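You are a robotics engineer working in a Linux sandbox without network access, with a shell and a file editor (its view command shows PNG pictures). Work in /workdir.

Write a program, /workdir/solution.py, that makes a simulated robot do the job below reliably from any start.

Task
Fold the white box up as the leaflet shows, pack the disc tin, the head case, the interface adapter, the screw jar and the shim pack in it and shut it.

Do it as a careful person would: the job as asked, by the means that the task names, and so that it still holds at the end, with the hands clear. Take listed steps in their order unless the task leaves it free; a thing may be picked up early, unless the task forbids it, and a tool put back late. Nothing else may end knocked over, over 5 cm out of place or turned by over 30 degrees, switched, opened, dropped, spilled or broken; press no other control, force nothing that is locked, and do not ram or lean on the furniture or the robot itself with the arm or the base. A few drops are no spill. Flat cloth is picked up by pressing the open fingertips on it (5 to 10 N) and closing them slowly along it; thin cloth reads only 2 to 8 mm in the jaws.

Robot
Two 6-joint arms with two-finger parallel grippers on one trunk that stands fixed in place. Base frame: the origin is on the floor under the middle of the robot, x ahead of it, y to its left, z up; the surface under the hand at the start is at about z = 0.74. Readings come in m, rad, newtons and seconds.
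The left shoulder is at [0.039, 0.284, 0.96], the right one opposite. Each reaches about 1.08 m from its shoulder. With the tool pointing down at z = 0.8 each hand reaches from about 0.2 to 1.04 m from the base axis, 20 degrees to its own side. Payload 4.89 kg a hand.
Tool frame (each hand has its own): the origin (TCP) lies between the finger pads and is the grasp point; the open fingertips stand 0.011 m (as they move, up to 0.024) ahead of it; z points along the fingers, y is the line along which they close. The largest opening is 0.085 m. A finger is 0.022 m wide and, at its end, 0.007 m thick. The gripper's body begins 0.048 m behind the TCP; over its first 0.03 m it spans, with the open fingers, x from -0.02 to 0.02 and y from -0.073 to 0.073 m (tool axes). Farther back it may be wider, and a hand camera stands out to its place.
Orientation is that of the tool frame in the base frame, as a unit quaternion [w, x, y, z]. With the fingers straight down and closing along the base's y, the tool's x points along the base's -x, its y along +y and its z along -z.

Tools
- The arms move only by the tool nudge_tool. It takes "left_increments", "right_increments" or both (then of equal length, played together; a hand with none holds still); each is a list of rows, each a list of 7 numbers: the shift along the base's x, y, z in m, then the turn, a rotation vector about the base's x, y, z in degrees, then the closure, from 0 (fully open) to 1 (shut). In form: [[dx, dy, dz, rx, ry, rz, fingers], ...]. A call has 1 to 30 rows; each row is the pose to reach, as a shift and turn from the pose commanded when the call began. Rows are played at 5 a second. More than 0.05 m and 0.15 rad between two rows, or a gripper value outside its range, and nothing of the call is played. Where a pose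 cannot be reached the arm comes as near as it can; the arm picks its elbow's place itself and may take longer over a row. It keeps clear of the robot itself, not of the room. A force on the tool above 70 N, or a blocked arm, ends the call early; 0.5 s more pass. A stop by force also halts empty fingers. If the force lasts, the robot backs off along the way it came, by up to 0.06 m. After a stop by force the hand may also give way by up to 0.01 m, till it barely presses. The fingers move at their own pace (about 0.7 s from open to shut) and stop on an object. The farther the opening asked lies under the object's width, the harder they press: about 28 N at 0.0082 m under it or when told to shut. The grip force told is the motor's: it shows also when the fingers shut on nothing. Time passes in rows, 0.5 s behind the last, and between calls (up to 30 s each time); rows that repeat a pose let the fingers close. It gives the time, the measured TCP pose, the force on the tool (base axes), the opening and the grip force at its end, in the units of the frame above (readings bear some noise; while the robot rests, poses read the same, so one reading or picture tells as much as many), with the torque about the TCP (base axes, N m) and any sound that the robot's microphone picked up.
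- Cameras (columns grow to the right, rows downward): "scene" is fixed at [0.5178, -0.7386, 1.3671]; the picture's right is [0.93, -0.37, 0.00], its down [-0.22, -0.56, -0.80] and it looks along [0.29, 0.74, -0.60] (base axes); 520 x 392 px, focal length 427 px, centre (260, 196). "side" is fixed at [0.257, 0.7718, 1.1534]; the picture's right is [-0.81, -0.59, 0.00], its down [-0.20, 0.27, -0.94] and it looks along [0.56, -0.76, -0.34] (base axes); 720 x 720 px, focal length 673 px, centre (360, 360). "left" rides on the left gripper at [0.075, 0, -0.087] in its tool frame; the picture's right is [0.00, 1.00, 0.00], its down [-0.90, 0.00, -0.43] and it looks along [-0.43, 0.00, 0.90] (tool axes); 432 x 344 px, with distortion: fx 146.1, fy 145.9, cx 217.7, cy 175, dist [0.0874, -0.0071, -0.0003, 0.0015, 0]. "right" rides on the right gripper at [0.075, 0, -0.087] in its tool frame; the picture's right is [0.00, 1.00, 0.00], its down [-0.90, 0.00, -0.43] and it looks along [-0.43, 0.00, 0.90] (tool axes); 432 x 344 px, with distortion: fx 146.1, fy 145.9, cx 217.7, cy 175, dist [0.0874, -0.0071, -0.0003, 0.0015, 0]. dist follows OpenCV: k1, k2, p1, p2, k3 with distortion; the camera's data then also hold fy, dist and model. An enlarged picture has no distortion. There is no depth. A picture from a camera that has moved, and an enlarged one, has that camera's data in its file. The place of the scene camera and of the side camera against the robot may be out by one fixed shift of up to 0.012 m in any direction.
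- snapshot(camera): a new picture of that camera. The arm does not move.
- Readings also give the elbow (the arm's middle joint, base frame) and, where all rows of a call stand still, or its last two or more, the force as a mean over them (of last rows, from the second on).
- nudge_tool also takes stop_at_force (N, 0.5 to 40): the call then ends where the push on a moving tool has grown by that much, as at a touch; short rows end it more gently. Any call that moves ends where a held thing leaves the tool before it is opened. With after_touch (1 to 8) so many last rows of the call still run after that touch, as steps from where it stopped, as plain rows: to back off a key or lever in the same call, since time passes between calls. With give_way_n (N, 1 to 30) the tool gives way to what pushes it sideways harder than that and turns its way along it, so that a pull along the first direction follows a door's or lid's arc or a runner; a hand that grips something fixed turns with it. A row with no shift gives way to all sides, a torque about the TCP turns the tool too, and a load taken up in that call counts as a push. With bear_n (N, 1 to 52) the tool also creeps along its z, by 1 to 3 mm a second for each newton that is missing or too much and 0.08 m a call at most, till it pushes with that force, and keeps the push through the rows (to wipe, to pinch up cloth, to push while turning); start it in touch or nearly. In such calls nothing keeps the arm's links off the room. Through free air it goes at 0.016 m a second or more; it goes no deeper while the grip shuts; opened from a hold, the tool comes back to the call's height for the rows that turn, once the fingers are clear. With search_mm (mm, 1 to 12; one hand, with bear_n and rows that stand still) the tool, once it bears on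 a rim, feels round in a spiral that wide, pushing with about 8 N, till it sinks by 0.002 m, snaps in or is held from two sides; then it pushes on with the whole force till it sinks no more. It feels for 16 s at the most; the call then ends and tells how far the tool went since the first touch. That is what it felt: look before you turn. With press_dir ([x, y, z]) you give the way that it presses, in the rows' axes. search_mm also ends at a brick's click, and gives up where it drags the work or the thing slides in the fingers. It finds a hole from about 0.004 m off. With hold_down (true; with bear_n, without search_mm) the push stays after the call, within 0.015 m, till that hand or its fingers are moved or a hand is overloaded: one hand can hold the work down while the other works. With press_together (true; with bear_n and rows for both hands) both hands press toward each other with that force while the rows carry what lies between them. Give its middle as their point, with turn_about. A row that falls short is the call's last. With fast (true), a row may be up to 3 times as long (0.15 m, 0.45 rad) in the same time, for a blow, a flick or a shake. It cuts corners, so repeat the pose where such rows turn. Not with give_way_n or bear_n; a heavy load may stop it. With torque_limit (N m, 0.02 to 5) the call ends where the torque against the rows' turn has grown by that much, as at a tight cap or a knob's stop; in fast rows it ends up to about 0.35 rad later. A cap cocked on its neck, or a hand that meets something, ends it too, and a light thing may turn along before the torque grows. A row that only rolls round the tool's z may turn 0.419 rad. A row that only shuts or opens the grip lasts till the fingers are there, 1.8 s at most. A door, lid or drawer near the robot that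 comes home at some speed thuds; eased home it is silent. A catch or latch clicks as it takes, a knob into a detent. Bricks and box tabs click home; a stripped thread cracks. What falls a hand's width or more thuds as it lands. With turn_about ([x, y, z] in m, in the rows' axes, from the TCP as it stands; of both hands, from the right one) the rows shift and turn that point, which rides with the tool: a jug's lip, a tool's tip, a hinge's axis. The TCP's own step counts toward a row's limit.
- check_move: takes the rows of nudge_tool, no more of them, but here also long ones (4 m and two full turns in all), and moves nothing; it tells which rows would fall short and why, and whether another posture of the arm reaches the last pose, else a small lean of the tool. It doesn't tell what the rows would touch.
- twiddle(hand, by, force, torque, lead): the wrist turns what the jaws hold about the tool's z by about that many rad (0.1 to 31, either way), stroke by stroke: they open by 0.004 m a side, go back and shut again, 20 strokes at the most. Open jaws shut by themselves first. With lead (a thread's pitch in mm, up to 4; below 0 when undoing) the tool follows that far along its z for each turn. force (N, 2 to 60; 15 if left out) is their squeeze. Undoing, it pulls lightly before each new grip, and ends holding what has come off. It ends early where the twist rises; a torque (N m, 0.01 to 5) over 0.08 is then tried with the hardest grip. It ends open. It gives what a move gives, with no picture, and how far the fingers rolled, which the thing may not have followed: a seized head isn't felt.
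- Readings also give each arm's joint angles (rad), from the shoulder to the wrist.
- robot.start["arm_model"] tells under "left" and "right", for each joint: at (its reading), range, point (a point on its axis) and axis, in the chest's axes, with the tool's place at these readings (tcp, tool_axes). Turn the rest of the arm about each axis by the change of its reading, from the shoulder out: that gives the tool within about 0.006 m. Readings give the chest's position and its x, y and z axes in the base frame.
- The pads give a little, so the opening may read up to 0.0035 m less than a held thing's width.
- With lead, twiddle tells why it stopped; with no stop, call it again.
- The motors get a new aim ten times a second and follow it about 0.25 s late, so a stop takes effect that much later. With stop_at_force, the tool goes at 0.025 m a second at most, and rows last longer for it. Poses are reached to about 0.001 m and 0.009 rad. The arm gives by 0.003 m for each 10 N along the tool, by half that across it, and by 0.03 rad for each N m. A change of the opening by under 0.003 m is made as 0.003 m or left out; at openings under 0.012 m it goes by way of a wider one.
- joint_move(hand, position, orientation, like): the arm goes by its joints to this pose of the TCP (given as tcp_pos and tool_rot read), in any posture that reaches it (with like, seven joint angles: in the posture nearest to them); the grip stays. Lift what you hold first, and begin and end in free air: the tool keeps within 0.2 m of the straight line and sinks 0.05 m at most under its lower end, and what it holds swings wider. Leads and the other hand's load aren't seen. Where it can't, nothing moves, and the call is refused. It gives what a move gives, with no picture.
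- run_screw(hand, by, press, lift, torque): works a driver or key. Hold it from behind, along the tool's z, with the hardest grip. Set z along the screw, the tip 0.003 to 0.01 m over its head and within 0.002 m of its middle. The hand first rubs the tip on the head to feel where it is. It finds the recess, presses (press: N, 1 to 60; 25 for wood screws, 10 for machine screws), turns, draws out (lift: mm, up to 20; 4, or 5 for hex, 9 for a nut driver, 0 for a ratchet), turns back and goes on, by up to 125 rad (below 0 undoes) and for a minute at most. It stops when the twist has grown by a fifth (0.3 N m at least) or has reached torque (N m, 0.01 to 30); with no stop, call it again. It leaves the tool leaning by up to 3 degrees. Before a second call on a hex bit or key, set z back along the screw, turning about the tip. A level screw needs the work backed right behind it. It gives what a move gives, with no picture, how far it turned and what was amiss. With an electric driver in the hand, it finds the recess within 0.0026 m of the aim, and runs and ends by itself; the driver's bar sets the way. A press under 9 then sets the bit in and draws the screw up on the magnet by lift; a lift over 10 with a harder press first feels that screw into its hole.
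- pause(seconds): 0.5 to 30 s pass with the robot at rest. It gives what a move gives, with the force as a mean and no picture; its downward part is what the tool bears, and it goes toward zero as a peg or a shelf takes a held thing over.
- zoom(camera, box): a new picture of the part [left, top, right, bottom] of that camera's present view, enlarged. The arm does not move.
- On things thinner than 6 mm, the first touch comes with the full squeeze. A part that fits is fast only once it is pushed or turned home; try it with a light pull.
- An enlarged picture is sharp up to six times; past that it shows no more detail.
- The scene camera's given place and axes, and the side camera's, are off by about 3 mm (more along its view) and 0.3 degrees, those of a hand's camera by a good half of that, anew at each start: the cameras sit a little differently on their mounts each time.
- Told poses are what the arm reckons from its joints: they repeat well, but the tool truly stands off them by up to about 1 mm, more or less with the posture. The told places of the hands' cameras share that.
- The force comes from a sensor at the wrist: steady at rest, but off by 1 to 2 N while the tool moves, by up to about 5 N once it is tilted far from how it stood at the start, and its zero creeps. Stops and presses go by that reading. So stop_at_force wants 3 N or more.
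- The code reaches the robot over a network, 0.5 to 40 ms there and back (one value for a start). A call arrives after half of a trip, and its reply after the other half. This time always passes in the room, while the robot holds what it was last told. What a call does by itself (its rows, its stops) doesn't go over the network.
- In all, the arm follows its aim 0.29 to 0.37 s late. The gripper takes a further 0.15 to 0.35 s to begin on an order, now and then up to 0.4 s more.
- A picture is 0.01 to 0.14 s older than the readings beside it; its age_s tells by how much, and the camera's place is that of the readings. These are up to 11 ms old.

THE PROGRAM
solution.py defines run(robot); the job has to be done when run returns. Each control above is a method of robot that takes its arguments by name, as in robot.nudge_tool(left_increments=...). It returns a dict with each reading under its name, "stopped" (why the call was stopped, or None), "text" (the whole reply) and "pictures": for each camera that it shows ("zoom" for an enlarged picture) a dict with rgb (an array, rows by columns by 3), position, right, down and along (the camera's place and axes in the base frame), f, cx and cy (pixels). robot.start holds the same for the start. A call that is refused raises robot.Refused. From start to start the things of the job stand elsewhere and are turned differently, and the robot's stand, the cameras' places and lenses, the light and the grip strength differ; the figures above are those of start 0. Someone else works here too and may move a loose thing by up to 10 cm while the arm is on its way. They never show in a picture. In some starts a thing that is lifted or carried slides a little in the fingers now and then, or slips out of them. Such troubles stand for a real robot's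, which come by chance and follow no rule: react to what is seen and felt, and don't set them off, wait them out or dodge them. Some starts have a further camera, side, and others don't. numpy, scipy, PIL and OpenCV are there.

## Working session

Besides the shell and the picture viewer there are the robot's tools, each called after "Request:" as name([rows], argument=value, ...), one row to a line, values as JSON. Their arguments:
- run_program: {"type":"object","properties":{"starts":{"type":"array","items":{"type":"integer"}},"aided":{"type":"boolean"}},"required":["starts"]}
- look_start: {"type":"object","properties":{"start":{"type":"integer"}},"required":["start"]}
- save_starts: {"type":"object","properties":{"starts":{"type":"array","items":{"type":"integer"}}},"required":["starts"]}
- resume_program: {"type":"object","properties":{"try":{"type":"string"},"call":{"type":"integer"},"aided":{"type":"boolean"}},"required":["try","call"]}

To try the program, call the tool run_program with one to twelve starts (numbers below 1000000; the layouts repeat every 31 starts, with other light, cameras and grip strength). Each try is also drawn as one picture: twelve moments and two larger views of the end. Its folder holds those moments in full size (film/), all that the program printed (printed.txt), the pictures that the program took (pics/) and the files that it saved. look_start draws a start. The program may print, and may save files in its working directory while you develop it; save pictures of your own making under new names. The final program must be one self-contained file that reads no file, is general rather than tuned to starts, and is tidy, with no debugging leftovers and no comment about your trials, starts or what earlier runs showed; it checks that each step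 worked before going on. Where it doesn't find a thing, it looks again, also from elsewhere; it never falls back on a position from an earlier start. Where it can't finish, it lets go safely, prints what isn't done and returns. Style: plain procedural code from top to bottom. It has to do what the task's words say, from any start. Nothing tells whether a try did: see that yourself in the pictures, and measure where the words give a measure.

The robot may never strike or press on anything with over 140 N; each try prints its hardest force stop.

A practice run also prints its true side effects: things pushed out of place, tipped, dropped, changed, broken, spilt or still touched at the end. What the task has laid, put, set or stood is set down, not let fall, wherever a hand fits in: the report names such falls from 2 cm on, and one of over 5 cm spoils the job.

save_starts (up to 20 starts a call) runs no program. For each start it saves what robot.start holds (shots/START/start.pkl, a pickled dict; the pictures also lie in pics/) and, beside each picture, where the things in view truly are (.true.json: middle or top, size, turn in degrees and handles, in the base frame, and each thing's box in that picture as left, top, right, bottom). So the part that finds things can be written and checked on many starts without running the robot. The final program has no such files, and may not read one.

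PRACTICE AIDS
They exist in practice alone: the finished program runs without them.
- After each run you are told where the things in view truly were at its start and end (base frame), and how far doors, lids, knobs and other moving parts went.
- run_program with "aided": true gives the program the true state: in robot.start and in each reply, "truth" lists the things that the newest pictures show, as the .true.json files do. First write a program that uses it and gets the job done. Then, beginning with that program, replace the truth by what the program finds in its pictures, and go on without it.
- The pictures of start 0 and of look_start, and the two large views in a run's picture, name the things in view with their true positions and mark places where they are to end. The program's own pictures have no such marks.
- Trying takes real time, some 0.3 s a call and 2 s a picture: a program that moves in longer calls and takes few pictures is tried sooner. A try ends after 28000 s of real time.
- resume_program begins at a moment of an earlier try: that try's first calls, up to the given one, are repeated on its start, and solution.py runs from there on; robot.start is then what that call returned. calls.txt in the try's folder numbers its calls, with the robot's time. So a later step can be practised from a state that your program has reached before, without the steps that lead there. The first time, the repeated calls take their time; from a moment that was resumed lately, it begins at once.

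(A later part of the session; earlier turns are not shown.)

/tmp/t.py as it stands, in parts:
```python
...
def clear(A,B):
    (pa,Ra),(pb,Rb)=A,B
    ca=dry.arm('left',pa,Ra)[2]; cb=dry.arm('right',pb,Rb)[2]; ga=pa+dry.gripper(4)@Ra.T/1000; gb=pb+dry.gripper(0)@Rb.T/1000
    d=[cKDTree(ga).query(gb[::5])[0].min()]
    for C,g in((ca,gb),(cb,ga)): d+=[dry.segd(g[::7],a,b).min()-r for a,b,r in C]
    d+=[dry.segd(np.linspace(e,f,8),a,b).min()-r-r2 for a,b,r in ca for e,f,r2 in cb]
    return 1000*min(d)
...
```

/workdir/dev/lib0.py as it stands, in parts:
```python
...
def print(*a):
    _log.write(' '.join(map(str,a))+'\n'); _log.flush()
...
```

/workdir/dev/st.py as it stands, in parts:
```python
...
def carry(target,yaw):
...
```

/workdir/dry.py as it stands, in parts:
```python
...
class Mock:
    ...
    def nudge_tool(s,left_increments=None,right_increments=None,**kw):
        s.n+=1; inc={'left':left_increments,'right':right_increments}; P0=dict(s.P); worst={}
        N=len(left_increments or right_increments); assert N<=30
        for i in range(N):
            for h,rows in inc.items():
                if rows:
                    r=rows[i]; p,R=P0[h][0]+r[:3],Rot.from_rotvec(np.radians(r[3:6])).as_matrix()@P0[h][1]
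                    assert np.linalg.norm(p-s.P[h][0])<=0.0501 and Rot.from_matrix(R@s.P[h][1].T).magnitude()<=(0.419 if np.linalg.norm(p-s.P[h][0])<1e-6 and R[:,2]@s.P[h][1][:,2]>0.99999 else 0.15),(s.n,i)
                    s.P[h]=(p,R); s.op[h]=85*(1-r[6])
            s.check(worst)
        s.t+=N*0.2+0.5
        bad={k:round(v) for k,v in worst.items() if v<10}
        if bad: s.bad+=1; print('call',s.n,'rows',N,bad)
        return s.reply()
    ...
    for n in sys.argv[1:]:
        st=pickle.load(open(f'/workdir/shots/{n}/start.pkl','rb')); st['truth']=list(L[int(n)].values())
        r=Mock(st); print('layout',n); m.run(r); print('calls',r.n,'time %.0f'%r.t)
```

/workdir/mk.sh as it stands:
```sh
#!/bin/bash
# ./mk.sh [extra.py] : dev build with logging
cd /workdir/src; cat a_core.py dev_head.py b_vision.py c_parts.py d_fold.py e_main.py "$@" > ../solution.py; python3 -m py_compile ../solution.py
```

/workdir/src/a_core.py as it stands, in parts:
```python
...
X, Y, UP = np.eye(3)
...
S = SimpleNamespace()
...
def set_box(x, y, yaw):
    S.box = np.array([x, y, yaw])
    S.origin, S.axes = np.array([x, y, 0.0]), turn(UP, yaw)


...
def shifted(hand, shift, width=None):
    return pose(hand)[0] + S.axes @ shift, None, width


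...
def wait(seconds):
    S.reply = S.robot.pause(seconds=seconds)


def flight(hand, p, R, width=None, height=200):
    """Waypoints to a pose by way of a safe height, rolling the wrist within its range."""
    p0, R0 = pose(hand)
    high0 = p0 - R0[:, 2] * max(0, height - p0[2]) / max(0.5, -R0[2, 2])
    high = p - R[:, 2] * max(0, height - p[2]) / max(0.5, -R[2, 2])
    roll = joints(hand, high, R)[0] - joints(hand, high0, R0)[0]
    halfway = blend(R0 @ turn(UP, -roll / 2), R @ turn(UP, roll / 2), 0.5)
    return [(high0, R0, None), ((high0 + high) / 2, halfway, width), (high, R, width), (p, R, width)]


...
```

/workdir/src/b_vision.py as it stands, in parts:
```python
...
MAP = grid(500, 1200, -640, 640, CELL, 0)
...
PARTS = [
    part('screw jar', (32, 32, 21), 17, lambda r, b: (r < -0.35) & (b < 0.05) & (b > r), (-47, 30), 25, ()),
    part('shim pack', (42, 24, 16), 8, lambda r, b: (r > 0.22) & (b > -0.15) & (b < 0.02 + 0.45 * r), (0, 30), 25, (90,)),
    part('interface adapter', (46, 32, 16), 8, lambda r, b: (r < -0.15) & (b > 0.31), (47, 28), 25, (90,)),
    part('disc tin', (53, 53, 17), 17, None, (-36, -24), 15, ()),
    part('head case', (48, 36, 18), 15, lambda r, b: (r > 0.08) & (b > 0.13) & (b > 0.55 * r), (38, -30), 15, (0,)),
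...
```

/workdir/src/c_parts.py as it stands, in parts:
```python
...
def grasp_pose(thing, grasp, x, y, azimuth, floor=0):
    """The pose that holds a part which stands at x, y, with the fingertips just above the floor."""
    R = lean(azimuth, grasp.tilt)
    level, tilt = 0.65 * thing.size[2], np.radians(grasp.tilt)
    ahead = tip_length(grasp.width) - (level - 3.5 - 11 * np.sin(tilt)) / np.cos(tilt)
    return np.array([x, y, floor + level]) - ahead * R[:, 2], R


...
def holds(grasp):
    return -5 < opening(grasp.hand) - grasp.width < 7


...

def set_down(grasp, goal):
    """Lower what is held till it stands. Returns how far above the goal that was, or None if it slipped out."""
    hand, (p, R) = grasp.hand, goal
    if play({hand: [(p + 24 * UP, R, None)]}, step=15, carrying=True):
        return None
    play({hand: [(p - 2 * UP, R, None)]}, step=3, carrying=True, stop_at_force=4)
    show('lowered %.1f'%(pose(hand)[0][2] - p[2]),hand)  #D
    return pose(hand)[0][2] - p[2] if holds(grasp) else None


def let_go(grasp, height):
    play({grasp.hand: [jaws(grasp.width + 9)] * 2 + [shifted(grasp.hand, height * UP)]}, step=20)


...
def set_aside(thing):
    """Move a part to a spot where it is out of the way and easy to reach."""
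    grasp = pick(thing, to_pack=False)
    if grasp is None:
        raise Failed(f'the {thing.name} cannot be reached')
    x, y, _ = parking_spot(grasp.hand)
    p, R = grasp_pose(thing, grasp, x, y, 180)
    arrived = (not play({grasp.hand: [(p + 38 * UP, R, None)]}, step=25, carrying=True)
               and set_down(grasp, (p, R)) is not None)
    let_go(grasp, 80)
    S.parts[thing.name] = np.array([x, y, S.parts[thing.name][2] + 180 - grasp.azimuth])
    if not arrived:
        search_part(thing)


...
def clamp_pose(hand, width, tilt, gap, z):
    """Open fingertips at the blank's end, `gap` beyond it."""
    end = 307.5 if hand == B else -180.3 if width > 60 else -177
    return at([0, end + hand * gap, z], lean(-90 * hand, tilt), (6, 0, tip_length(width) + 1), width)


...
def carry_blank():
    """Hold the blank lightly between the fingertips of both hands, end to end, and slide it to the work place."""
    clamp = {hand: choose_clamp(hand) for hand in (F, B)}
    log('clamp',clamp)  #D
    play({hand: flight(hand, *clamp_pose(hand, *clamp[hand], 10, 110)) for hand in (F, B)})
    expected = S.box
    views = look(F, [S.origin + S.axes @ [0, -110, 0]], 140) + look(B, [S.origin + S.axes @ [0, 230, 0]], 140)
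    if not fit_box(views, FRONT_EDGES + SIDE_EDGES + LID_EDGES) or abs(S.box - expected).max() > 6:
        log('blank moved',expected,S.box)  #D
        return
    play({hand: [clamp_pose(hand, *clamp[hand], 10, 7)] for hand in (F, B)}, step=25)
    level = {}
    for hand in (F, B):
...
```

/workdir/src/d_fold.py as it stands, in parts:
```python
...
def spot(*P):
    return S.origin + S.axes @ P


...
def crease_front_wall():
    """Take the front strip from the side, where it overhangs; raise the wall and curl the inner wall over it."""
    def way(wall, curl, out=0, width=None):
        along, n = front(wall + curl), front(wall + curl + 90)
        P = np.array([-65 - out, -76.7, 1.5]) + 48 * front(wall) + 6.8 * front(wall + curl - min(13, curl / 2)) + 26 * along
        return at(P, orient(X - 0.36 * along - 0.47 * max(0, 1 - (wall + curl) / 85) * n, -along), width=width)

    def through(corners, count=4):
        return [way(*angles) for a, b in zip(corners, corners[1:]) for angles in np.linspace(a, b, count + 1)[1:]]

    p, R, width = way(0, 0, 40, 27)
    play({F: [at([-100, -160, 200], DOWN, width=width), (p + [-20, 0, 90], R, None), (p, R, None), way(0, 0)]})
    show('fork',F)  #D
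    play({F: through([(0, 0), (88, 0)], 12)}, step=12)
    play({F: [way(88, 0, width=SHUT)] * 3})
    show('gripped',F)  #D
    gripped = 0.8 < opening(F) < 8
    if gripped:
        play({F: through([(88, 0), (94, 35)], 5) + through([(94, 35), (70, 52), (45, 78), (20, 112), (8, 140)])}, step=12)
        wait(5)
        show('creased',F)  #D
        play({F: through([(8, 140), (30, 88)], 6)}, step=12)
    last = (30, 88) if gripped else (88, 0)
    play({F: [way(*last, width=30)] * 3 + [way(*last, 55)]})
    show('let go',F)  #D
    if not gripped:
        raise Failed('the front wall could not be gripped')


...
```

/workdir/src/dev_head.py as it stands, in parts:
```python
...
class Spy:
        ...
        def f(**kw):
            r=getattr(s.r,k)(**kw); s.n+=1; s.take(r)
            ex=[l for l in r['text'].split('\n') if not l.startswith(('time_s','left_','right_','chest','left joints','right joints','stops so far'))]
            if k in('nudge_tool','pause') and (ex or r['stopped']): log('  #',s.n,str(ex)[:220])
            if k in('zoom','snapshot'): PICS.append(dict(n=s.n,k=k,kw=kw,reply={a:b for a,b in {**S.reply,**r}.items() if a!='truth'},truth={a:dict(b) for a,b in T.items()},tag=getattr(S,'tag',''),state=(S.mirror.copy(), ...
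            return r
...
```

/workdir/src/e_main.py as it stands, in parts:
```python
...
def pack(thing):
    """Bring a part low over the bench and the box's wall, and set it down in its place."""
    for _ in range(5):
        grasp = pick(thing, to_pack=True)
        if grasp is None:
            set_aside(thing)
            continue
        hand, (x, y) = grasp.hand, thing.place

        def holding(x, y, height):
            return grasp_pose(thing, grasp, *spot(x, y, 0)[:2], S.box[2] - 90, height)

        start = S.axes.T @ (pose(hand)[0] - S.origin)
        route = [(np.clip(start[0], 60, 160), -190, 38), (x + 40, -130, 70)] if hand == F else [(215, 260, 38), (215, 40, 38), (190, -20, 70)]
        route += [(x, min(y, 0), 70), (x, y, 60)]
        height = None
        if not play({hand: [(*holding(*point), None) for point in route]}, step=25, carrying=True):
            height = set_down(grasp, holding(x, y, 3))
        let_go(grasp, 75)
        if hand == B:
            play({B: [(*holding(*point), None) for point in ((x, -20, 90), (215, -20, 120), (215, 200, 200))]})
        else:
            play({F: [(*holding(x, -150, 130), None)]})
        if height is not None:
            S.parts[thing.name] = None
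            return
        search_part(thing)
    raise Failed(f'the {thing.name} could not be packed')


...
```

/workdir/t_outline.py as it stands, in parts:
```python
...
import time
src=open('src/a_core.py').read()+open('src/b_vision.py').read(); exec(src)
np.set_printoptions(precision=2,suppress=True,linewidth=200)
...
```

```bash
cd /workdir; cat > src/x_dry.py <<'EOF'

# ---- dry-run stubs
W={}
def _w():
    if not W:
        for t in S.robot.start['truth']:
            if t['name'] in [p.name for p in PARTS]+['white box']: W[t['name']]=np.array([1000*t['centre'][0],1000*t['centre'][1],t['yaw']])
        if abs(W['white box'][2])>90:
            S.mirror=np.array([1,-1,1.])
            for k,v in W.items(): W[k]=np.array([v[0],-v[1],(180-v[2]+180)%360-180])
    return W
def look(hand,spots,radius): wait(0.5); return []
def map_bench(views):
    _w(); S.edge=np.array([0,580.5]); set_box(*W['white box'])
    S.bench=(MAP[...,0]>580)&(MAP[...,0]<1160)&(abs(MAP[...,1])<600)&~((MAP[...,0]>1010)&(abs(MAP[...,1]-40)<110))
    return True
def fit_box(*a,**k): S.fit=[np.zeros(3)]; return True
def find_part(thing,views,floor=0): return _w()[thing.name].copy()
def shows_card(*a): return False
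_c=[0]
def force(hand):
    _c[0]+=1; return np.array([0,hand*(_c[0]%14)*3,25.])
_op=opening
def opening(hand):
    import sys; f=sys._getframe(1)
    if f.f_code.co_name=='holds': return f.f_locals['grasp'].width
    if f.f_code.co_name=='close_front_wall': return 18
    if f.f_code.co_name in('crease_flap','crease_front_wall'): return 3
    return _op(hand)
_cb=carry_blank
def carry_blank(): _cb(); W['white box']=S.box.copy()
_sa=set_aside
def set_aside(thing): print('  aside',thing.name,S.parts[thing.name]); _sa(thing); W[thing.name]=S.parts[thing.name].copy()
_lt=lock_tabs
def lock_tabs():
    S.clicks=1; _lt()
_nudge=play
def play(paths,*a,**k):
    import sys; f=sys._getframe(1); S.robot.r.where=f.f_code.co_name+':%d<'%f.f_lineno+f.f_back.f_code.co_name
    return _nudge(paths,*a,**k)
EOF
sed -i "s/print('call',s.n,'rows',N,bad)/print('call',s.n,getattr(s,'where',''),'rows',N,bad)/" dry.py
./mk.sh x_dry.py && time python3 dry.py 1
```

```text
layout 1
  aside shim pack [ 614. -242.   46.]
call 16 set_down:697<set_aside rows 9 {'r table': 9}
  aside head case [949. 269.  97.]
call 23 pick:683<set_aside rows 2 {'l table': 9}
call 27 set_down:697<set_aside rows 9 {'l table': 7}
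call 40 carry_blank:791<carry_blank rows 9 {'r table': 6}
call 41 carry_blank:791<carry_blank rows 9 {'l table': 6, 'r table': 6}
call 42 carry_blank:794<carry_blank rows 2 {'l table': 7, 'r table': 7}
call 43 carry_blank:807<carry_blank rows 12 {'l table': 7, 'r table': 7}
call 65 fold_far_side:958<fold_sides rows 17 {'l reach': -35}
call 73 crease_side:949<fold_far_side rows 16 {'l table': 9}
call 76 view_from:843<view_from_above rows 13 {'l reach': -24}
call 78 fold_near_side:972<fold_sides rows 16 {'l body': -45}
call 82 view_from:843<view_from_above rows 13 {'l body': -2}
call 89 fold_ear:1000<fold_ears rows 21 {'hands': 10}
call 111 crease_front_wall:1040<fold_box rows 20 {'r body': -5, 'r joint4': 2}
call 140 lock_tabs:1110<lock_tabs rows 2 {'hands': 7}
call 141 lock_tabs:1110<lock_tabs rows 2 {'hands': 3}
call 142 lock_tabs:1110<lock_tabs rows 2 {'hands': 1}
call 143 lock_tabs:1110<lock_tabs rows 2 {'hands': 1}
call 144 lock_tabs:1110<lock_tabs rows 2 {'hands': 0}
call 155 lock_tabs:1110<lock_tabs rows 2 {'hands': 7}
call 156 lock_tabs:1110<lock_tabs rows 2 {'hands': 3}
call 157 lock_tabs:1110<lock_tabs rows 2 {'hands': 1}
call 158 lock_tabs:1110<lock_tabs rows 2 {'hands': 1}
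call 159 lock_tabs:1110<lock_tabs rows 2 {'hands': 0}
call 170 lock_tabs:1110<lock_tabs rows 2 {'hands': 7}
call 171 lock_tabs:1110<lock_tabs rows 2 {'hands': 3}
call 172 lock_tabs:1110<lock_tabs rows 2 {'hands': 1}
call 173 lock_tabs:1110<lock_tabs rows 2 {'hands': 1}
call 174 lock_tabs:1110<lock_tabs rows 2 {'hands': 0}
Stopped: the box was lost from sight. Not done: fold the box, pack the screw jar, pack the shim pack, pack the interface adapter, pack the disc tin, pack the head case, shut the box.
calls 208 time 416
real	0m6.829s
user	0m6.800s
sys	0m0.082s
```

```bash
cd /workdir; grep -n "def " dev/st.py; sed -n '/def squeeze/,/^def /p;/def lock/,/^def /p' dev/st.py; grep -i -n "click" runs/027_start1/log.txt; tail -22 runs/027_start1/log.txt | cut -c1-200
```

```text
3:def up(h,d=90,g=None): return rel(h,[0,0,d],g)
4:def carry(target,yaw):
17:def wait(t): note(S['robot'].pause(seconds=t))
18:def far_side(t=10):
28:def near_side(t=10):
33:def mix(R0,R1,t): return rv(Rot.from_matrix(R1@R0.T).as_rotvec()*np.clip(t,0,1))@R0
34:def tipat(P,R,n):
38:def ang(n): return S['truth'].get('white box '+n,{}).get('now',90)
39:def ear(h,sx,sy,to=152,side=82,t=0):
42:    def way(e,dz=0):
48:def swap(h,P):
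52:def grip_g(w): return 1-w/85
53:def tipz(w): return 24-57+np.sqrt(57**2-max(w/2-6,0)**2)
54:def ey(a): a=np.radians(a); return np.array([0,-np.cos(a),np.sin(a)])
55:def prebend():
56:    def way(a,f,out=0,g=None):
60:    def via(pts,n=4): return [way(*(np.array(p)+(np.array(q)-p)*t)) for p,q in zip(pts,pts[1:]) for t in np.linspace(0,1,n+1)[1:]]
70:def close_wall():
71:    def way(P,t,w): return at([0,*P],Rx(t)@DOWN,(0,-w/2,tipz(w)),grip_g(w))
72:    def vee(f):
77:    def tell(s): show(s+' %.1f %s'%(S['r'][F+'_opening']*1000,S['r'][F+'_grip_force']),F)
88:def ez(a): a=np.radians(a); return np.array([0,np.cos(a),np.sin(a)])
89:def lidpt(bw,lc,a,d=0,x=0): return np.array([x,76.5,1.5])+48*ez(bw)+a*ez(bw+lc)+d*ez(bw+lc+90)
90:def tell(s,h): show(s+' %.1f %s'%(S['r'][h+'_opening']*1000,S['r'][h+'_grip_force']),h)
91:def raise_lid():
93:    def way(T,out=0):
103:def peek():
105:def wing(s,bw,lc,to=105):
106:    def way(w,g=None,up=0):
112:def flap(bw,lc,to=120):
113:    def way(f,g=None,up=0):
119:def pinch_flap(bw,lc):
120:    def vee(T,f,back=0):
133:def lidway(T,out=0):
136:def under_lid():
139:def raise_plate():
143:def flap2(T0=36):
144:    def way(T,f,g=None,out=0):
146:    def push(f,w,dz=0):
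156:def prefold():
164:def wing(s,bw=51,lc=49,to=84):
165:    def way(w,g=None,up=0):
171:def shut():
173:    def way(h,T,w,back=0,out=0,up=0):
177:    def both(L,**kw): return play({h:[way(h,*a) for a in L] for h in HANDS},**kw)
190:def shut():
192:    def way(h,T,x,d,up=0):
195:    def both(L,**kw): return play({h:[way(h,*a) for a in L] for h in HANDS},**kw)
208:def press_lid():
210:    def way(bw,T,a=38):
9:  # 5 ['heard: click, click', 'stops so far: 1, the hardest at 70 N']
  # 1 ['stops so far: 1, the hardest at 70 N']
[1] ready  l p[  0 -33  32] F[-0.4  0.   0.8] r p[   0 -105   29] F[ 2.7 -0.9  2.2] ([0.639, -0.012, 0.741], 1.0, 0) FrWa 89, InWa 93, LeBaEa 75, LeFrEa 90, LeSi 89, RiBaEa 74, RiFrEa 90, RiSi 89, WaT
  # 2 ['stops so far: 1, the hardest at 70 N']
[2] push -60  l p[ -1 -44  32] F[-0.5 -0.4  0.4] r p[   0 -102   29] F[ 1.9 -1.4  2. ] ([0.639, -0.012, 0.741], 1.0, 0) FrWa 89, InWa 93, LeBaEa 75, LeFrEa 90, LeSi 89, RiBaEa 74, RiFrEa 90, RiSi 89, 
  # 3 ['stops so far: 1, the hardest at 70 N']
[3] push -63  l p[  0 -44  31] F[0.4 3.7 0.8] r p[   0 -101   27] F[ 1.4 -5.2  2. ] ([0.639, -0.012, 0.741], 2.0, 0) FrWa 89, InWa 93, LeBaEa 75, LeFrEa 90, LeSi 89, RiBaEa 74, RiFrEa 90, RiSi 89, WaT
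  # 4 ['stops so far: 1, the hardest at 70 N']
[4] push -66  l p[  0 -47  31] F[-3.1 11.8  3.6] r p[   1 -102   28] F[  4.6 -13.    1.6] ([0.64, -0.014, 0.742], 1.0, 0) FrWa 89, InWa 94, LeBaEa 75, LeFrEa 90, LeSi 89, RiBaEa 74, RiFrEa 90, RiSi 89
  # 5 ['heard: click, click', 'stops so far: 1, the hardest at 70 N']
[5] push -69  l p[  0 -51  31] F[-1.3 15.6  3.1] r p[  0 -99  29] F[  3.1 -17.4   1.7] ([0.639, -0.011, 0.742], 1.0, 0) FrWa 90, InWa 99, LeBaEa 75, LeFrEa 90, LeSi 89, RiBaEa 73, RiFrEa 90, RiSi 89, 
  # 6 ['stops so far: 1, the hardest at 70 N']
[6] push -72  l p[  0 -53  31] F[-0.3 23.1  2.4] r p[   1 -100   28] F[  2.5 -24.6   1.5] ([0.64, -0.012, 0.742], 1.0, 0) FrWa 90, InWa 99, LeBaEa 75, LeFrEa 90, LeSi 89, RiBaEa 73, RiFrEa 90, RiSi 89
  # 7 ['stops so far: 1, the hardest at 70 N']
[7] end  l p[ -1 -30 120] F[-0.5 -0.6  0.3] r p[  -1 -135  113] F[ 2.3 -1.2  1.7] ([0.639, -0.012, 0.741], 1.0, 0) FrWa 90, InWa 98, LeBaEa 75, LeFrEa 90, LeSi 89, RiBaEa 73, RiFrEa 90, RiSi 89, WaTo 
```

```bash
cd /workdir; python3 - <<'EOF'
import re
p='src/a_core.py'; s=open(p).read()
s=s.replace("""    high0 = p0 - R0[:, 2] * max(0, height - p0[2]) / max(0.5, -R0[2, 2])
    high = p - R[:, 2] * max(0, height - p[2]) / max(0.5, -R[2, 2])
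""","""    high0, high = (q + UP * max(0, height - q[2]) for q in (p0, p))
""")
open(p,'w').write(s)
p='src/x_dry.py'; s=open(p).read()
s=s.replace("wait(0.5); return []","wait(0.5); return [None]*len(spots)")
open(p,'w').write(s)
p='dry.py'; s=open(p).read()
s=s.replace("bad={k:round(v) for k,v in worst.items() if v<10}","bad={k:round(v) for k,v in worst.items() if v<(5 if ' table' in k else 10) and not(k=='hands' and 'lock_tabs' in getattr(s,'where',''))}")
s=s.replace("st['truth']=list(L[int(n)].values())","st['truth']=list(L[int(n)].values()); getattr(m,'W',{}).clear()")
open(p,'w').write(s)
EOF
./mk.sh x_dry.py && time python3 dry.py 1
```

```text
layout 1
  aside shim pack [ 614. -242.   46.]
  aside head case [949. 269.  97.]
call 89 fold_ear:999<fold_ears rows 21 {'hands': 10}
call 111 crease_front_wall:1039<fold_box rows 20 {'r body': -5, 'r joint4': 2}
call 262 pack:1257<pack_all rows 30 {'l reach': 0}
call 267 pack:1261<pack_all rows 13 {'l reach': -29}
call 275 pack:1257<pack_all rows 30 {'l reach': 0}
call 280 pack:1261<pack_all rows 11 {'l reach': -30}
calls 314 time 630
real	0m10.236s
user	0m10.348s
sys	0m0.072s
```

```bash
cd /workdir; sed -n 55,69p dev/st.py; sed -n 18,47p dev/st.py
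```

```text
def prebend():
    def way(a,f,out=0,g=None):
        e=ey(a+f); n=ey(a+f+90); P=np.array([-65,-76.7,1.5])+48*ey(a)+6.8*ey(a+f-min(13,f/2))+26*e
        z=unit(X-0.36*e-n*0.47*max(0,1-(a+f)/85))
        return at(P-out*X,orient(z,-e),g=g)
    def via(pts,n=4): return [way(*(np.array(p)+(np.array(q)-p)*t)) for p,q in zip(pts,pts[1:]) for t in np.linspace(0,1,n+1)[1:]]
    p,R,g=way(0,0,40,0.68)
    play({F:[(p+[-0.02,0,0.09],R,g),(p,R,g),way(0,0)]}); show('fork',F)
    play({F:via([(0,0),(88,0)],12)},v=0.012); show('wall up',F)
    play({F:[way(88,0,g=1)]*3}); show('gripped %.1f'%(S['r'][F+'_opening']*1000),F)
    play({F:via([(88,0),(94,35)],5)},v=0.012); show('bent',F)
    play({F:via([(94,35),(70,52),(45,78)])},v=0.012); show('back',F)
    play({F:via([(45,78),(20,112),(8,140)])},v=0.012); wait(5); show('creased %.1f'%(S['r'][F+'_opening']*1000),F); look('side')
    play({F:via([(8,140),(30,88)],6)},v=0.012)
    play({F:[way(30,88,g=0.65)]*3+[way(30,88,55)]}); show('let go',F)
def far_side(t=10):
    reframe(); R=slant(55,53)
    play({F:[at([-105,0,90],RF,g=1),at([-105,0,12],RF,CB)],B:[at([140,30,110],R,CB,1),at([142,30,60],R,CB)]})
    play({F:[at([-105,0,-12],RF,CB)]},v=0.005); show('seesaw')
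    play({B:[at([140,30,25],R,CB),at([118,30,20],R,CB)]},v=0.015)
    play({F:[at([-105,0,20],RF,CB)]},v=0.008); show('released')
    hold(F,[10,-40,3],RF,25); show('held'); reframe()
    H=[86.5,30,1.5]
    play({B:arc(H,X,R,35,152,step=8)},v=0.01); wait(t); show('far side',B)
    play({B:arc(H,X,R,146,60,step=15)+[at([130,30,100],R,CB)]}); show('rest',B)
def near_side(t=10):
    R=slant(140,48,cam=-1); H=[-86.5,30,1.5]
    play({B:[at([0,130,110],Rx(-35)@DOWN),at([-145,30,70],R,top(R)),at([-145,30,-16],R,top(R))]})
    play({B:arc(H,-X,R,-22,152,step=8)},v=0.01); wait(t); show('near side',B)
    play({B:arc(H,-X,R,146,60,step=15)+[at([-130,30,100],R,top(R))]}); show('rest',B)
def mix(R0,R1,t): return rv(Rot.from_matrix(R1@R0.T).as_rotvec()*np.clip(t,0,1))@R0
def tipat(P,R,n):
    P=np.asarray(P)-n*(max(TIP@R.T@n)-24*R[:,2]@n)
    P[2]=max(P[2],5+24*R[2,2]-min(TIP@R[2]))
    return at(P,R,g=1)
def ang(n): return S['truth'].get('white box '+n,{}).get('now',90)
def ear(h,sx,sy,to=152,side=82,t=0):
    R0=slant(sy*(90-45*sx),35,cam=sx); sg=np.radians(side)
    s=np.array([sx*np.cos(sg),0,np.sin(sg)]); m=np.array([-sx*np.sin(sg),0,np.cos(sg)])
    def way(e,dz=0):
        a=np.radians(e); d=sy*Y*np.cos(a)+m*np.sin(a); n=-sy*Y*np.sin(a)+m*np.cos(a)
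        return tipat(np.array([sx*86.5,sy*73.2,1.5+dz])+10*s+40*d-1.5*n,mix(R0,DOWN,(e-20)/70),n)
    play({h:[way(-35,75),way(-35)]})
    play({h:[way(e) for e in np.r_[-20:50:10,52:to:12,to]]},v=0.012); t and wait(t); show('ear',h)
    play({h:[way(e) for e in(125,100,75,55)]+[way(55,70)]},v=0.03); show('rest',h)
```

```bash
cd /workdir; python3 - <<'EOF'
def rep(p,a,b):
    s=open(p).read(); assert s.count(a)==1,(p,a,s.count(a)); open(p,'w').write(s.replace(a,b))
rep('src/a_core.py','width=None, height=200)','width=None, height=230)')
rep('src/d_fold.py','(p + [-20, 0, 90], R, None)','(p + 70 * UP, R, None)')
rep('src/e_main.py',"[(215, 260, 38), (215, 40, 38), (190, -20, 70)]","[(197, 260, 38), (197, 40, 38), (160, 0, 64)]")
rep('src/e_main.py',"(x + 40, -130, 70)]","(x + 40, -130, 64)]")
rep('src/e_main.py',"route += [(x, min(y, 0), 70), (x, y, 60)]","route += [(x, min(y, 0), 64), (x, y, 56)]")
rep('src/e_main.py',"""        if hand == B:
            play({B: [(*holding(*point), None) for point in ((x, -20, 90), (215, -20, 120), (215, 200, 200))]})
        else:
            play({F: [(*holding(x, -150, 130), None)]})
""","""        play({hand: [(*holding(x, -40, 130), None)]})
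""")
EOF
cat > rep.py <<'EOF'
def rep(p,a,b):
    p='/workdir/src/'+p; s=open(p).read(); assert s.count(a)==1,(p,a,s.count(a)); open(p,'w').write(s.replace(a,b))
EOF
./mk.sh x_dry.py && (python3 dry.py $(seq 0 15) > /tmp/d0.txt 2>&1 & python3 dry.py $(seq 16 30) > /tmp/d1.txt 2>&1; wait); cat /tmp/d0.txt /tmp/d1.txt | grep -v "fold_ear\|aside " | cut -c1-150
```

```text
layout 0
call 54 fold_far_side:957<fold_sides rows 16 {'r reach': 7}
call 100 crease_front_wall:1039<fold_box rows 19 {'l joint4': 2}
call 205 pack:1257<pack_all rows 30 {'r reach': 7}
call 218 pack:1257<pack_all rows 27 {'r reach': 6}
call 230 pack:1257<pack_all rows 30 {'r reach': 6}
calls 293 time 597
layout 1
call 65 fold_far_side:957<fold_sides rows 16 {'l reach': 7}
call 111 crease_front_wall:1039<fold_box rows 19 {'r joint4': 2}
calls 313 time 626
layout 2
call 65 fold_far_side:957<fold_sides rows 16 {'l reach': 7}
call 111 crease_front_wall:1039<fold_box rows 19 {'r joint4': 2}
calls 303 time 621
layout 3
call 76 fold_far_side:957<fold_sides rows 16 {'l reach': 7}
call 122 crease_front_wall:1039<fold_box rows 19 {'r joint4': 2}
calls 324 time 645
layout 4
call 65 fold_far_side:957<fold_sides rows 16 {'l reach': 7}
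call 111 crease_front_wall:1039<fold_box rows 19 {'r joint4': 2}
calls 323 time 644
layout 5
call 54 fold_far_side:957<fold_sides rows 16 {'l reach': 7}
call 100 crease_front_wall:1039<fold_box rows 19 {'r joint4': 2}
calls 303 time 614
layout 6
call 65 fold_far_side:957<fold_sides rows 16 {'l reach': 7}
call 111 crease_front_wall:1039<fold_box rows 19 {'r joint4': 2}
call 234 pick:670<pack rows 17 {'r reach': 5}
calls 303 time 621
layout 7
call 54 fold_far_side:957<fold_sides rows 16 {'l reach': 7}
call 100 crease_front_wall:1039<fold_box rows 19 {'r joint4': 2}
calls 313 time 625
layout 8
call 65 fold_far_side:957<fold_sides rows 16 {'l reach': 7}
call 111 crease_front_wall:1039<fold_box rows 19 {'r joint4': 2}
calls 303 time 618
layout 9
Stopped: the head case cannot be reached. Not done: fold the box, pack the screw jar, pack the shim pack, pack the interface adapter, pack the disc ti
calls 20 time 29
layout 10
call 93 fold_far_side:957<fold_sides rows 16 {'l reach': 7}
call 139 crease_front_wall:1039<fold_box rows 19 {'r joint4': 2}
call 278 pack:1257<pack_all rows 30 {'l reach': 6}
calls 341 time 671
layout 11
call 36 carry_blank:780<carry_blank rows 20 {'r reach': 9}
call 65 fold_far_side:957<fold_sides rows 16 {'l reach': 7}
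call 111 crease_front_wall:1039<fold_box rows 19 {'r joint4': 2}
calls 313 time 630
layout 12
call 36 carry_blank:780<carry_blank rows 20 {'l reach': -8}
call 65 fold_far_side:957<fold_sides rows 16 {'l reach': 7}
call 111 crease_front_wall:1039<fold_box rows 19 {'r joint4': 2}
calls 313 time 632
layout 13
call 65 fold_far_side:957<fold_sides rows 16 {'l reach': 7}
call 111 crease_front_wall:1039<fold_box rows 19 {'r joint4': 2}
calls 314 time 630
layout 14
call 76 fold_far_side:957<fold_sides rows 16 {'l reach': 7}
call 122 crease_front_wall:1039<fold_box rows 19 {'r joint4': 2}
call 287 pack:1257<pack_all rows 20 {'l joint6': -72}
call 288 pack:1257<pack_all rows 21 {'l joint6': -87}
call 289 set_down:694<pack rows 2 {'l joint6': -63}
call 290 set_down:696<pack rows 9 {'l joint6': -63}
call 291 let_go:702<pack rows 6 {'l joint6': -63}
call 292 pack:1260<pack_all rows 2 {'l joint6': -63}
call 293 park:207<pack_all rows 15 {'l joint6': -198}
call 294 view_from:842<relocate_walls rows 16 {'l joint6': -198}
call 296 view_from:842<relocate_walls rows 10 {'l joint6': -198}
call 298 tuck_wings:1290<shut_box rows 12 {'l joint6': -198}
call 299 both:1288<tuck_wings rows 9 {'l joint6': -172}
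call 300 both:1288<tuck_wings rows 11 {'l joint6': -171}
call 301 both:1288<tuck_wings rows 5 {'l joint6': -169}
call 302 both:1288<tuck_wings rows 8 {'l joint6': -168}
call 303 press_lid:1308<shut_box rows 25 {'l joint6': -275}
call 304 press_lid:1310<shut_box rows 3 {'l joint6': -271}
call 305 press_lid:1312<shut_box rows 4 {'l joint6': -271}
call 306 press_lid:1312<shut_box rows 1 {'l joint6': -269}
call 307 press_lid:1312<shut_box rows 1 {'l joint6': -268}
call 308 press_lid:1312<shut_box rows 2 {'l joint6': -267}
call 309 press_lid:1312<shut_box rows 2 {'l joint6': -266}
call 310 press_lid:1312<shut_box rows 2 {'l joint6': -265}
call 311 press_lid:1312<shut_box rows 2 {'l joint6': -264}
call 312 press_lid:1312<shut_box rows 2 {'l joint6': -262}
call 313 press_lid:1315<shut_box rows 3 {'l joint6': -262}
call 314 press_lid:1316<shut_box rows 12 {'l joint6': -253}
call 315 press_lid:1318<shut_box rows 6 {'l joint6': -251}
call 316 press_lid:1320<shut_box rows 3 {'l joint6': -251}
call 317 park:207<shut_box rows 17 {'l joint6': -251}
call 318 slide_onto_bench:1327<shut_box rows 19 {'l joint6': -251}
call 319 slide_onto_bench:1328<shut_box rows 14 {'l joint6': -155}
call 320 slide_onto_bench:1331<shut_box rows 4 {'l joint6': -154}
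call 321 view_from:842<view_from_above rows 9 {'l joint6': -163}
call 323 view_from:842<shut_box rows 15 {'l joint6': -276}
call 325 withdraw:1350<run rows 6 {'l joint6': -276}
call 326 park:207<withdraw rows 14 {'l joint6': -276}
calls 326 time 656
layout 15
call 65 fold_far_side:957<fold_sides rows 16 {'l reach': 7}
call 111 crease_front_wall:1039<fold_box rows 19 {'r joint4': 2}
call 250 pack:1257<pack_all rows 30 {'l reach': 6}
calls 313 time 628
layout 16
call 54 fold_far_side:957<fold_sides rows 16 {'l reach': 7}
call 100 crease_front_wall:1039<fold_box rows 19 {'r joint4': 2}
calls 293 time 609
layout 17
call 76 fold_far_side:957<fold_sides rows 16 {'l reach': 7}
call 122 crease_front_wall:1039<fold_box rows 19 {'r joint4': 2}
calls 334 time 663
layout 18
call 65 fold_far_side:957<fold_sides rows 16 {'l reach': 7}
call 111 crease_front_wall:1039<fold_box rows 19 {'r joint4': 2}
calls 323 time 644
layout 19
call 47 carry_blank:780<carry_blank rows 20 {'l reach': -8}
call 82 fold_far_side:957<fold_sides rows 16 {'l reach': 7}
call 128 crease_front_wall:1039<fold_box rows 19 {'r joint4': 2}
calls 330 time 649
layout 20
call 65 fold_far_side:957<fold_sides rows 16 {'l reach': 7}
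call 111 crease_front_wall:1039<fold_box rows 19 {'r joint4': 2}
calls 313 time 629
layout 21
call 76 fold_far_side:957<fold_sides rows 16 {'l reach': 7}
call 122 crease_front_wall:1039<fold_box rows 19 {'r joint4': 2}
calls 324 time 646
layout 22
call 82 fold_far_side:957<fold_sides rows 16 {'l reach': 7}
call 128 crease_front_wall:1039<fold_box rows 19 {'r joint4': 2}
calls 330 time 651
layout 23
call 76 fold_far_side:957<fold_sides rows 16 {'l reach': 7}
call 122 crease_front_wall:1039<fold_box rows 19 {'r joint4': 2}
calls 324 time 644
layout 24
call 36 carry_blank:780<carry_blank rows 20 {'l reach': -5}
call 65 fold_far_side:957<fold_sides rows 16 {'l reach': 7}
call 111 crease_front_wall:1039<fold_box rows 19 {'r joint4': 2}
calls 313 time 628
layout 25
call 76 fold_far_side:957<fold_sides rows 16 {'l reach': 7}
call 122 crease_front_wall:1039<fold_box rows 19 {'r joint4': 2}
calls 325 time 647
layout 26
call 82 fold_far_side:957<fold_sides rows 16 {'l reach': 7}
call 128 crease_front_wall:1039<fold_box rows 19 {'r joint4': 2}
calls 330 time 657
layout 27
call 76 fold_far_side:957<fold_sides rows 16 {'r reach': 7}
call 122 crease_front_wall:1039<fold_box rows 19 {'l joint4': 2}
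call 237 pack:1257<pack_all rows 30 {'r reach': 7}
call 250 pack:1257<pack_all rows 30 {'r reach': 6}
call 263 pack:1257<pack_all rows 30 {'r reach': 6}
calls 335 time 666
layout 28
call 36 carry_blank:780<carry_blank rows 18 {'r reach': 6}
call 71 fold_far_side:957<fold_sides rows 16 {'l reach': 7}
call 117 crease_front_wall:1039<fold_box rows 19 {'r joint4': 2}
calls 320 time 633
layout 29
call 36 carry_blank:780<carry_blank rows 20 {'r reach': 4}
call 65 fold_far_side:957<fold_sides rows 16 {'l reach': 7}
call 111 crease_front_wall:1039<fold_box rows 19 {'r joint4': 2}
calls 313 time 632
layout 30
call 54 fold_far_side:957<fold_sides rows 16 {'r reach': 7}
call 100 crease_front_wall:1039<fold_box rows 19 {'l joint4': 2}
call 205 pack:1257<pack_all rows 30 {'r reach': 7}
call 218 pack:1257<pack_all rows 30 {'r reach': 6}
call 231 pack:1257<pack_all rows 30 {'r reach': 6}
calls 293 time 601
```

```bash
cd /workdir; python3 - <<'EOF'
from rep import rep
rep('c_parts.py',"play({hand: flight(hand, *clamp_pose(hand, *clamp[hand], 10, 110)) for hand in (F, B)})","play({hand: flight(hand, *clamp_pose(hand, *clamp[hand], 10, 110), height=120) for hand in (F, B)})")
rep('c_parts.py','''def set_down(grasp, goal):''','''def carry(thing, grasp, route, azimuth):
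    """Take a held part low along a route of (x, y, height), turning it on the first leg. Returns whether it stayed."""
    x, y, _ = S.parts[thing.name]
    start = np.array([min(x, 890), y, 38])
    points = [(start, grasp.azimuth), ((start + route[0]) / 2, (grasp.azimuth + azimuth) / 2)] + [(P, azimuth) for P in route]
    path = [(*grasp_pose(thing, grasp, P[0], P[1], angle, P[2]), None) for P, angle in points]
    return not play({grasp.hand: path}, step=25, carrying=True) and holds(grasp)


def set_down(grasp, goal):''')
rep('c_parts.py','''    p, R = grasp_pose(thing, grasp, x, y, 180)
    arrived = (not play({grasp.hand: [(p + 38 * UP, R, None)]}, step=25, carrying=True)
               and set_down(grasp, (p, R)) is not None)
''','''    arrived = (carry(thing, grasp, [np.array([x, y, 38])], 180)
               and set_down(grasp, grasp_pose(thing, grasp, x, y, 180)) is not None)
''')
rep('e_main.py','''        def holding(x, y, height):
            return grasp_pose(thing, grasp, *spot(x, y, 0)[:2], S.box[2] - 90, height)

''','')
rep('e_main.py','''        if not play({hand: [(*holding(*point), None) for point in route]}, step=25, carrying=True):
            height = set_down(grasp, holding(x, y, 3))
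        let_go(grasp, 75)
        play({hand: [(*holding(x, -40, 130), None)]})
''','''        if carry(thing, grasp, [spot(*point) for point in route], S.box[2] + 270):
            height = set_down(grasp, grasp_pose(thing, grasp, *spot(x, y, 0)[:2], S.box[2] + 270, 3))
        let_go(grasp, 60)
        play({hand: [shifted(hand, 60 * UP - max(0, y + 40) * Y)]})
''')
EOF
sed -n 1,32p src/e_main.py; ./mk.sh x_dry.py && python3 dry.py 14 12 0 | cut -c1-150; ./mk.sh
```

```text
# ---------------------------------------------------------------- packing

def pack(thing):
    """Bring a part low over the bench and the box's wall, and set it down in its place."""
    for _ in range(5):
        grasp = pick(thing, to_pack=True)
        if grasp is None:
            set_aside(thing)
            continue
        hand, (x, y) = grasp.hand, thing.place

        start = S.axes.T @ (pose(hand)[0] - S.origin)
        route = [(np.clip(start[0], 60, 160), -190, 38), (x + 40, -130, 64)] if hand == F else [(197, 260, 38), (197, 40, 38), (160, 0, 64)]
        route += [(x, min(y, 0), 64), (x, y, 56)]
        height = None
        if carry(thing, grasp, [spot(*point) for point in route], S.box[2] + 270):
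            height = set_down(grasp, grasp_pose(thing, grasp, *spot(x, y, 0)[:2], S.box[2] + 270, 3))
        let_go(grasp, 60)
        play({hand: [shifted(hand, 60 * UP - max(0, y + 40) * Y)]})
        if height is not None:
            S.parts[thing.name] = None
            return
        search_part(thing)
    raise Failed(f'the {thing.name} could not be packed')


def pack_all():
    S.tag='pack'  #D
    for thing in PARTS:
        hand = B if S.parts[thing.name][1] > 0 else F
layout 14
  aside screw jar [ 636. -204.  128.]
  aside shim pack [ 629. -119.  124.]
  aside head case [1079.  225.  159.]
call 76 fold_far_side:965<fold_sides rows 16 {'l reach': 7}
call 100 fold_ear:1007<fold_ears rows 21 {'hands': 10}
call 122 crease_front_wall:1047<fold_box rows 19 {'r joint4': 2}
calls 326 time 658
layout 12
  aside disc tin [697. 185. 119.]
  aside head case [945. 287.  38.]
call 65 fold_far_side:965<fold_sides rows 16 {'l reach': 7}
call 89 fold_ear:1007<fold_ears rows 21 {'hands': 10}
call 111 crease_front_wall:1047<fold_box rows 19 {'r joint4': 2}
calls 315 time 635
layout 0
  aside screw jar [638. 291. -75.]
call 54 fold_far_side:965<fold_sides rows 16 {'r reach': 7}
call 78 fold_ear:1007<fold_ears rows 21 {'hands': 6}
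call 80 fold_ear:1010<fold_ears rows 9 {'hands': 9}
call 100 crease_front_wall:1047<fold_box rows 19 {'l joint4': 2}
call 205 carry:697<pack rows 30 {'r reach': 7}
call 218 carry:697<pack rows 28 {'r reach': 6}
call 230 carry:697<pack rows 30 {'r reach': 6}
calls 293 time 598
```

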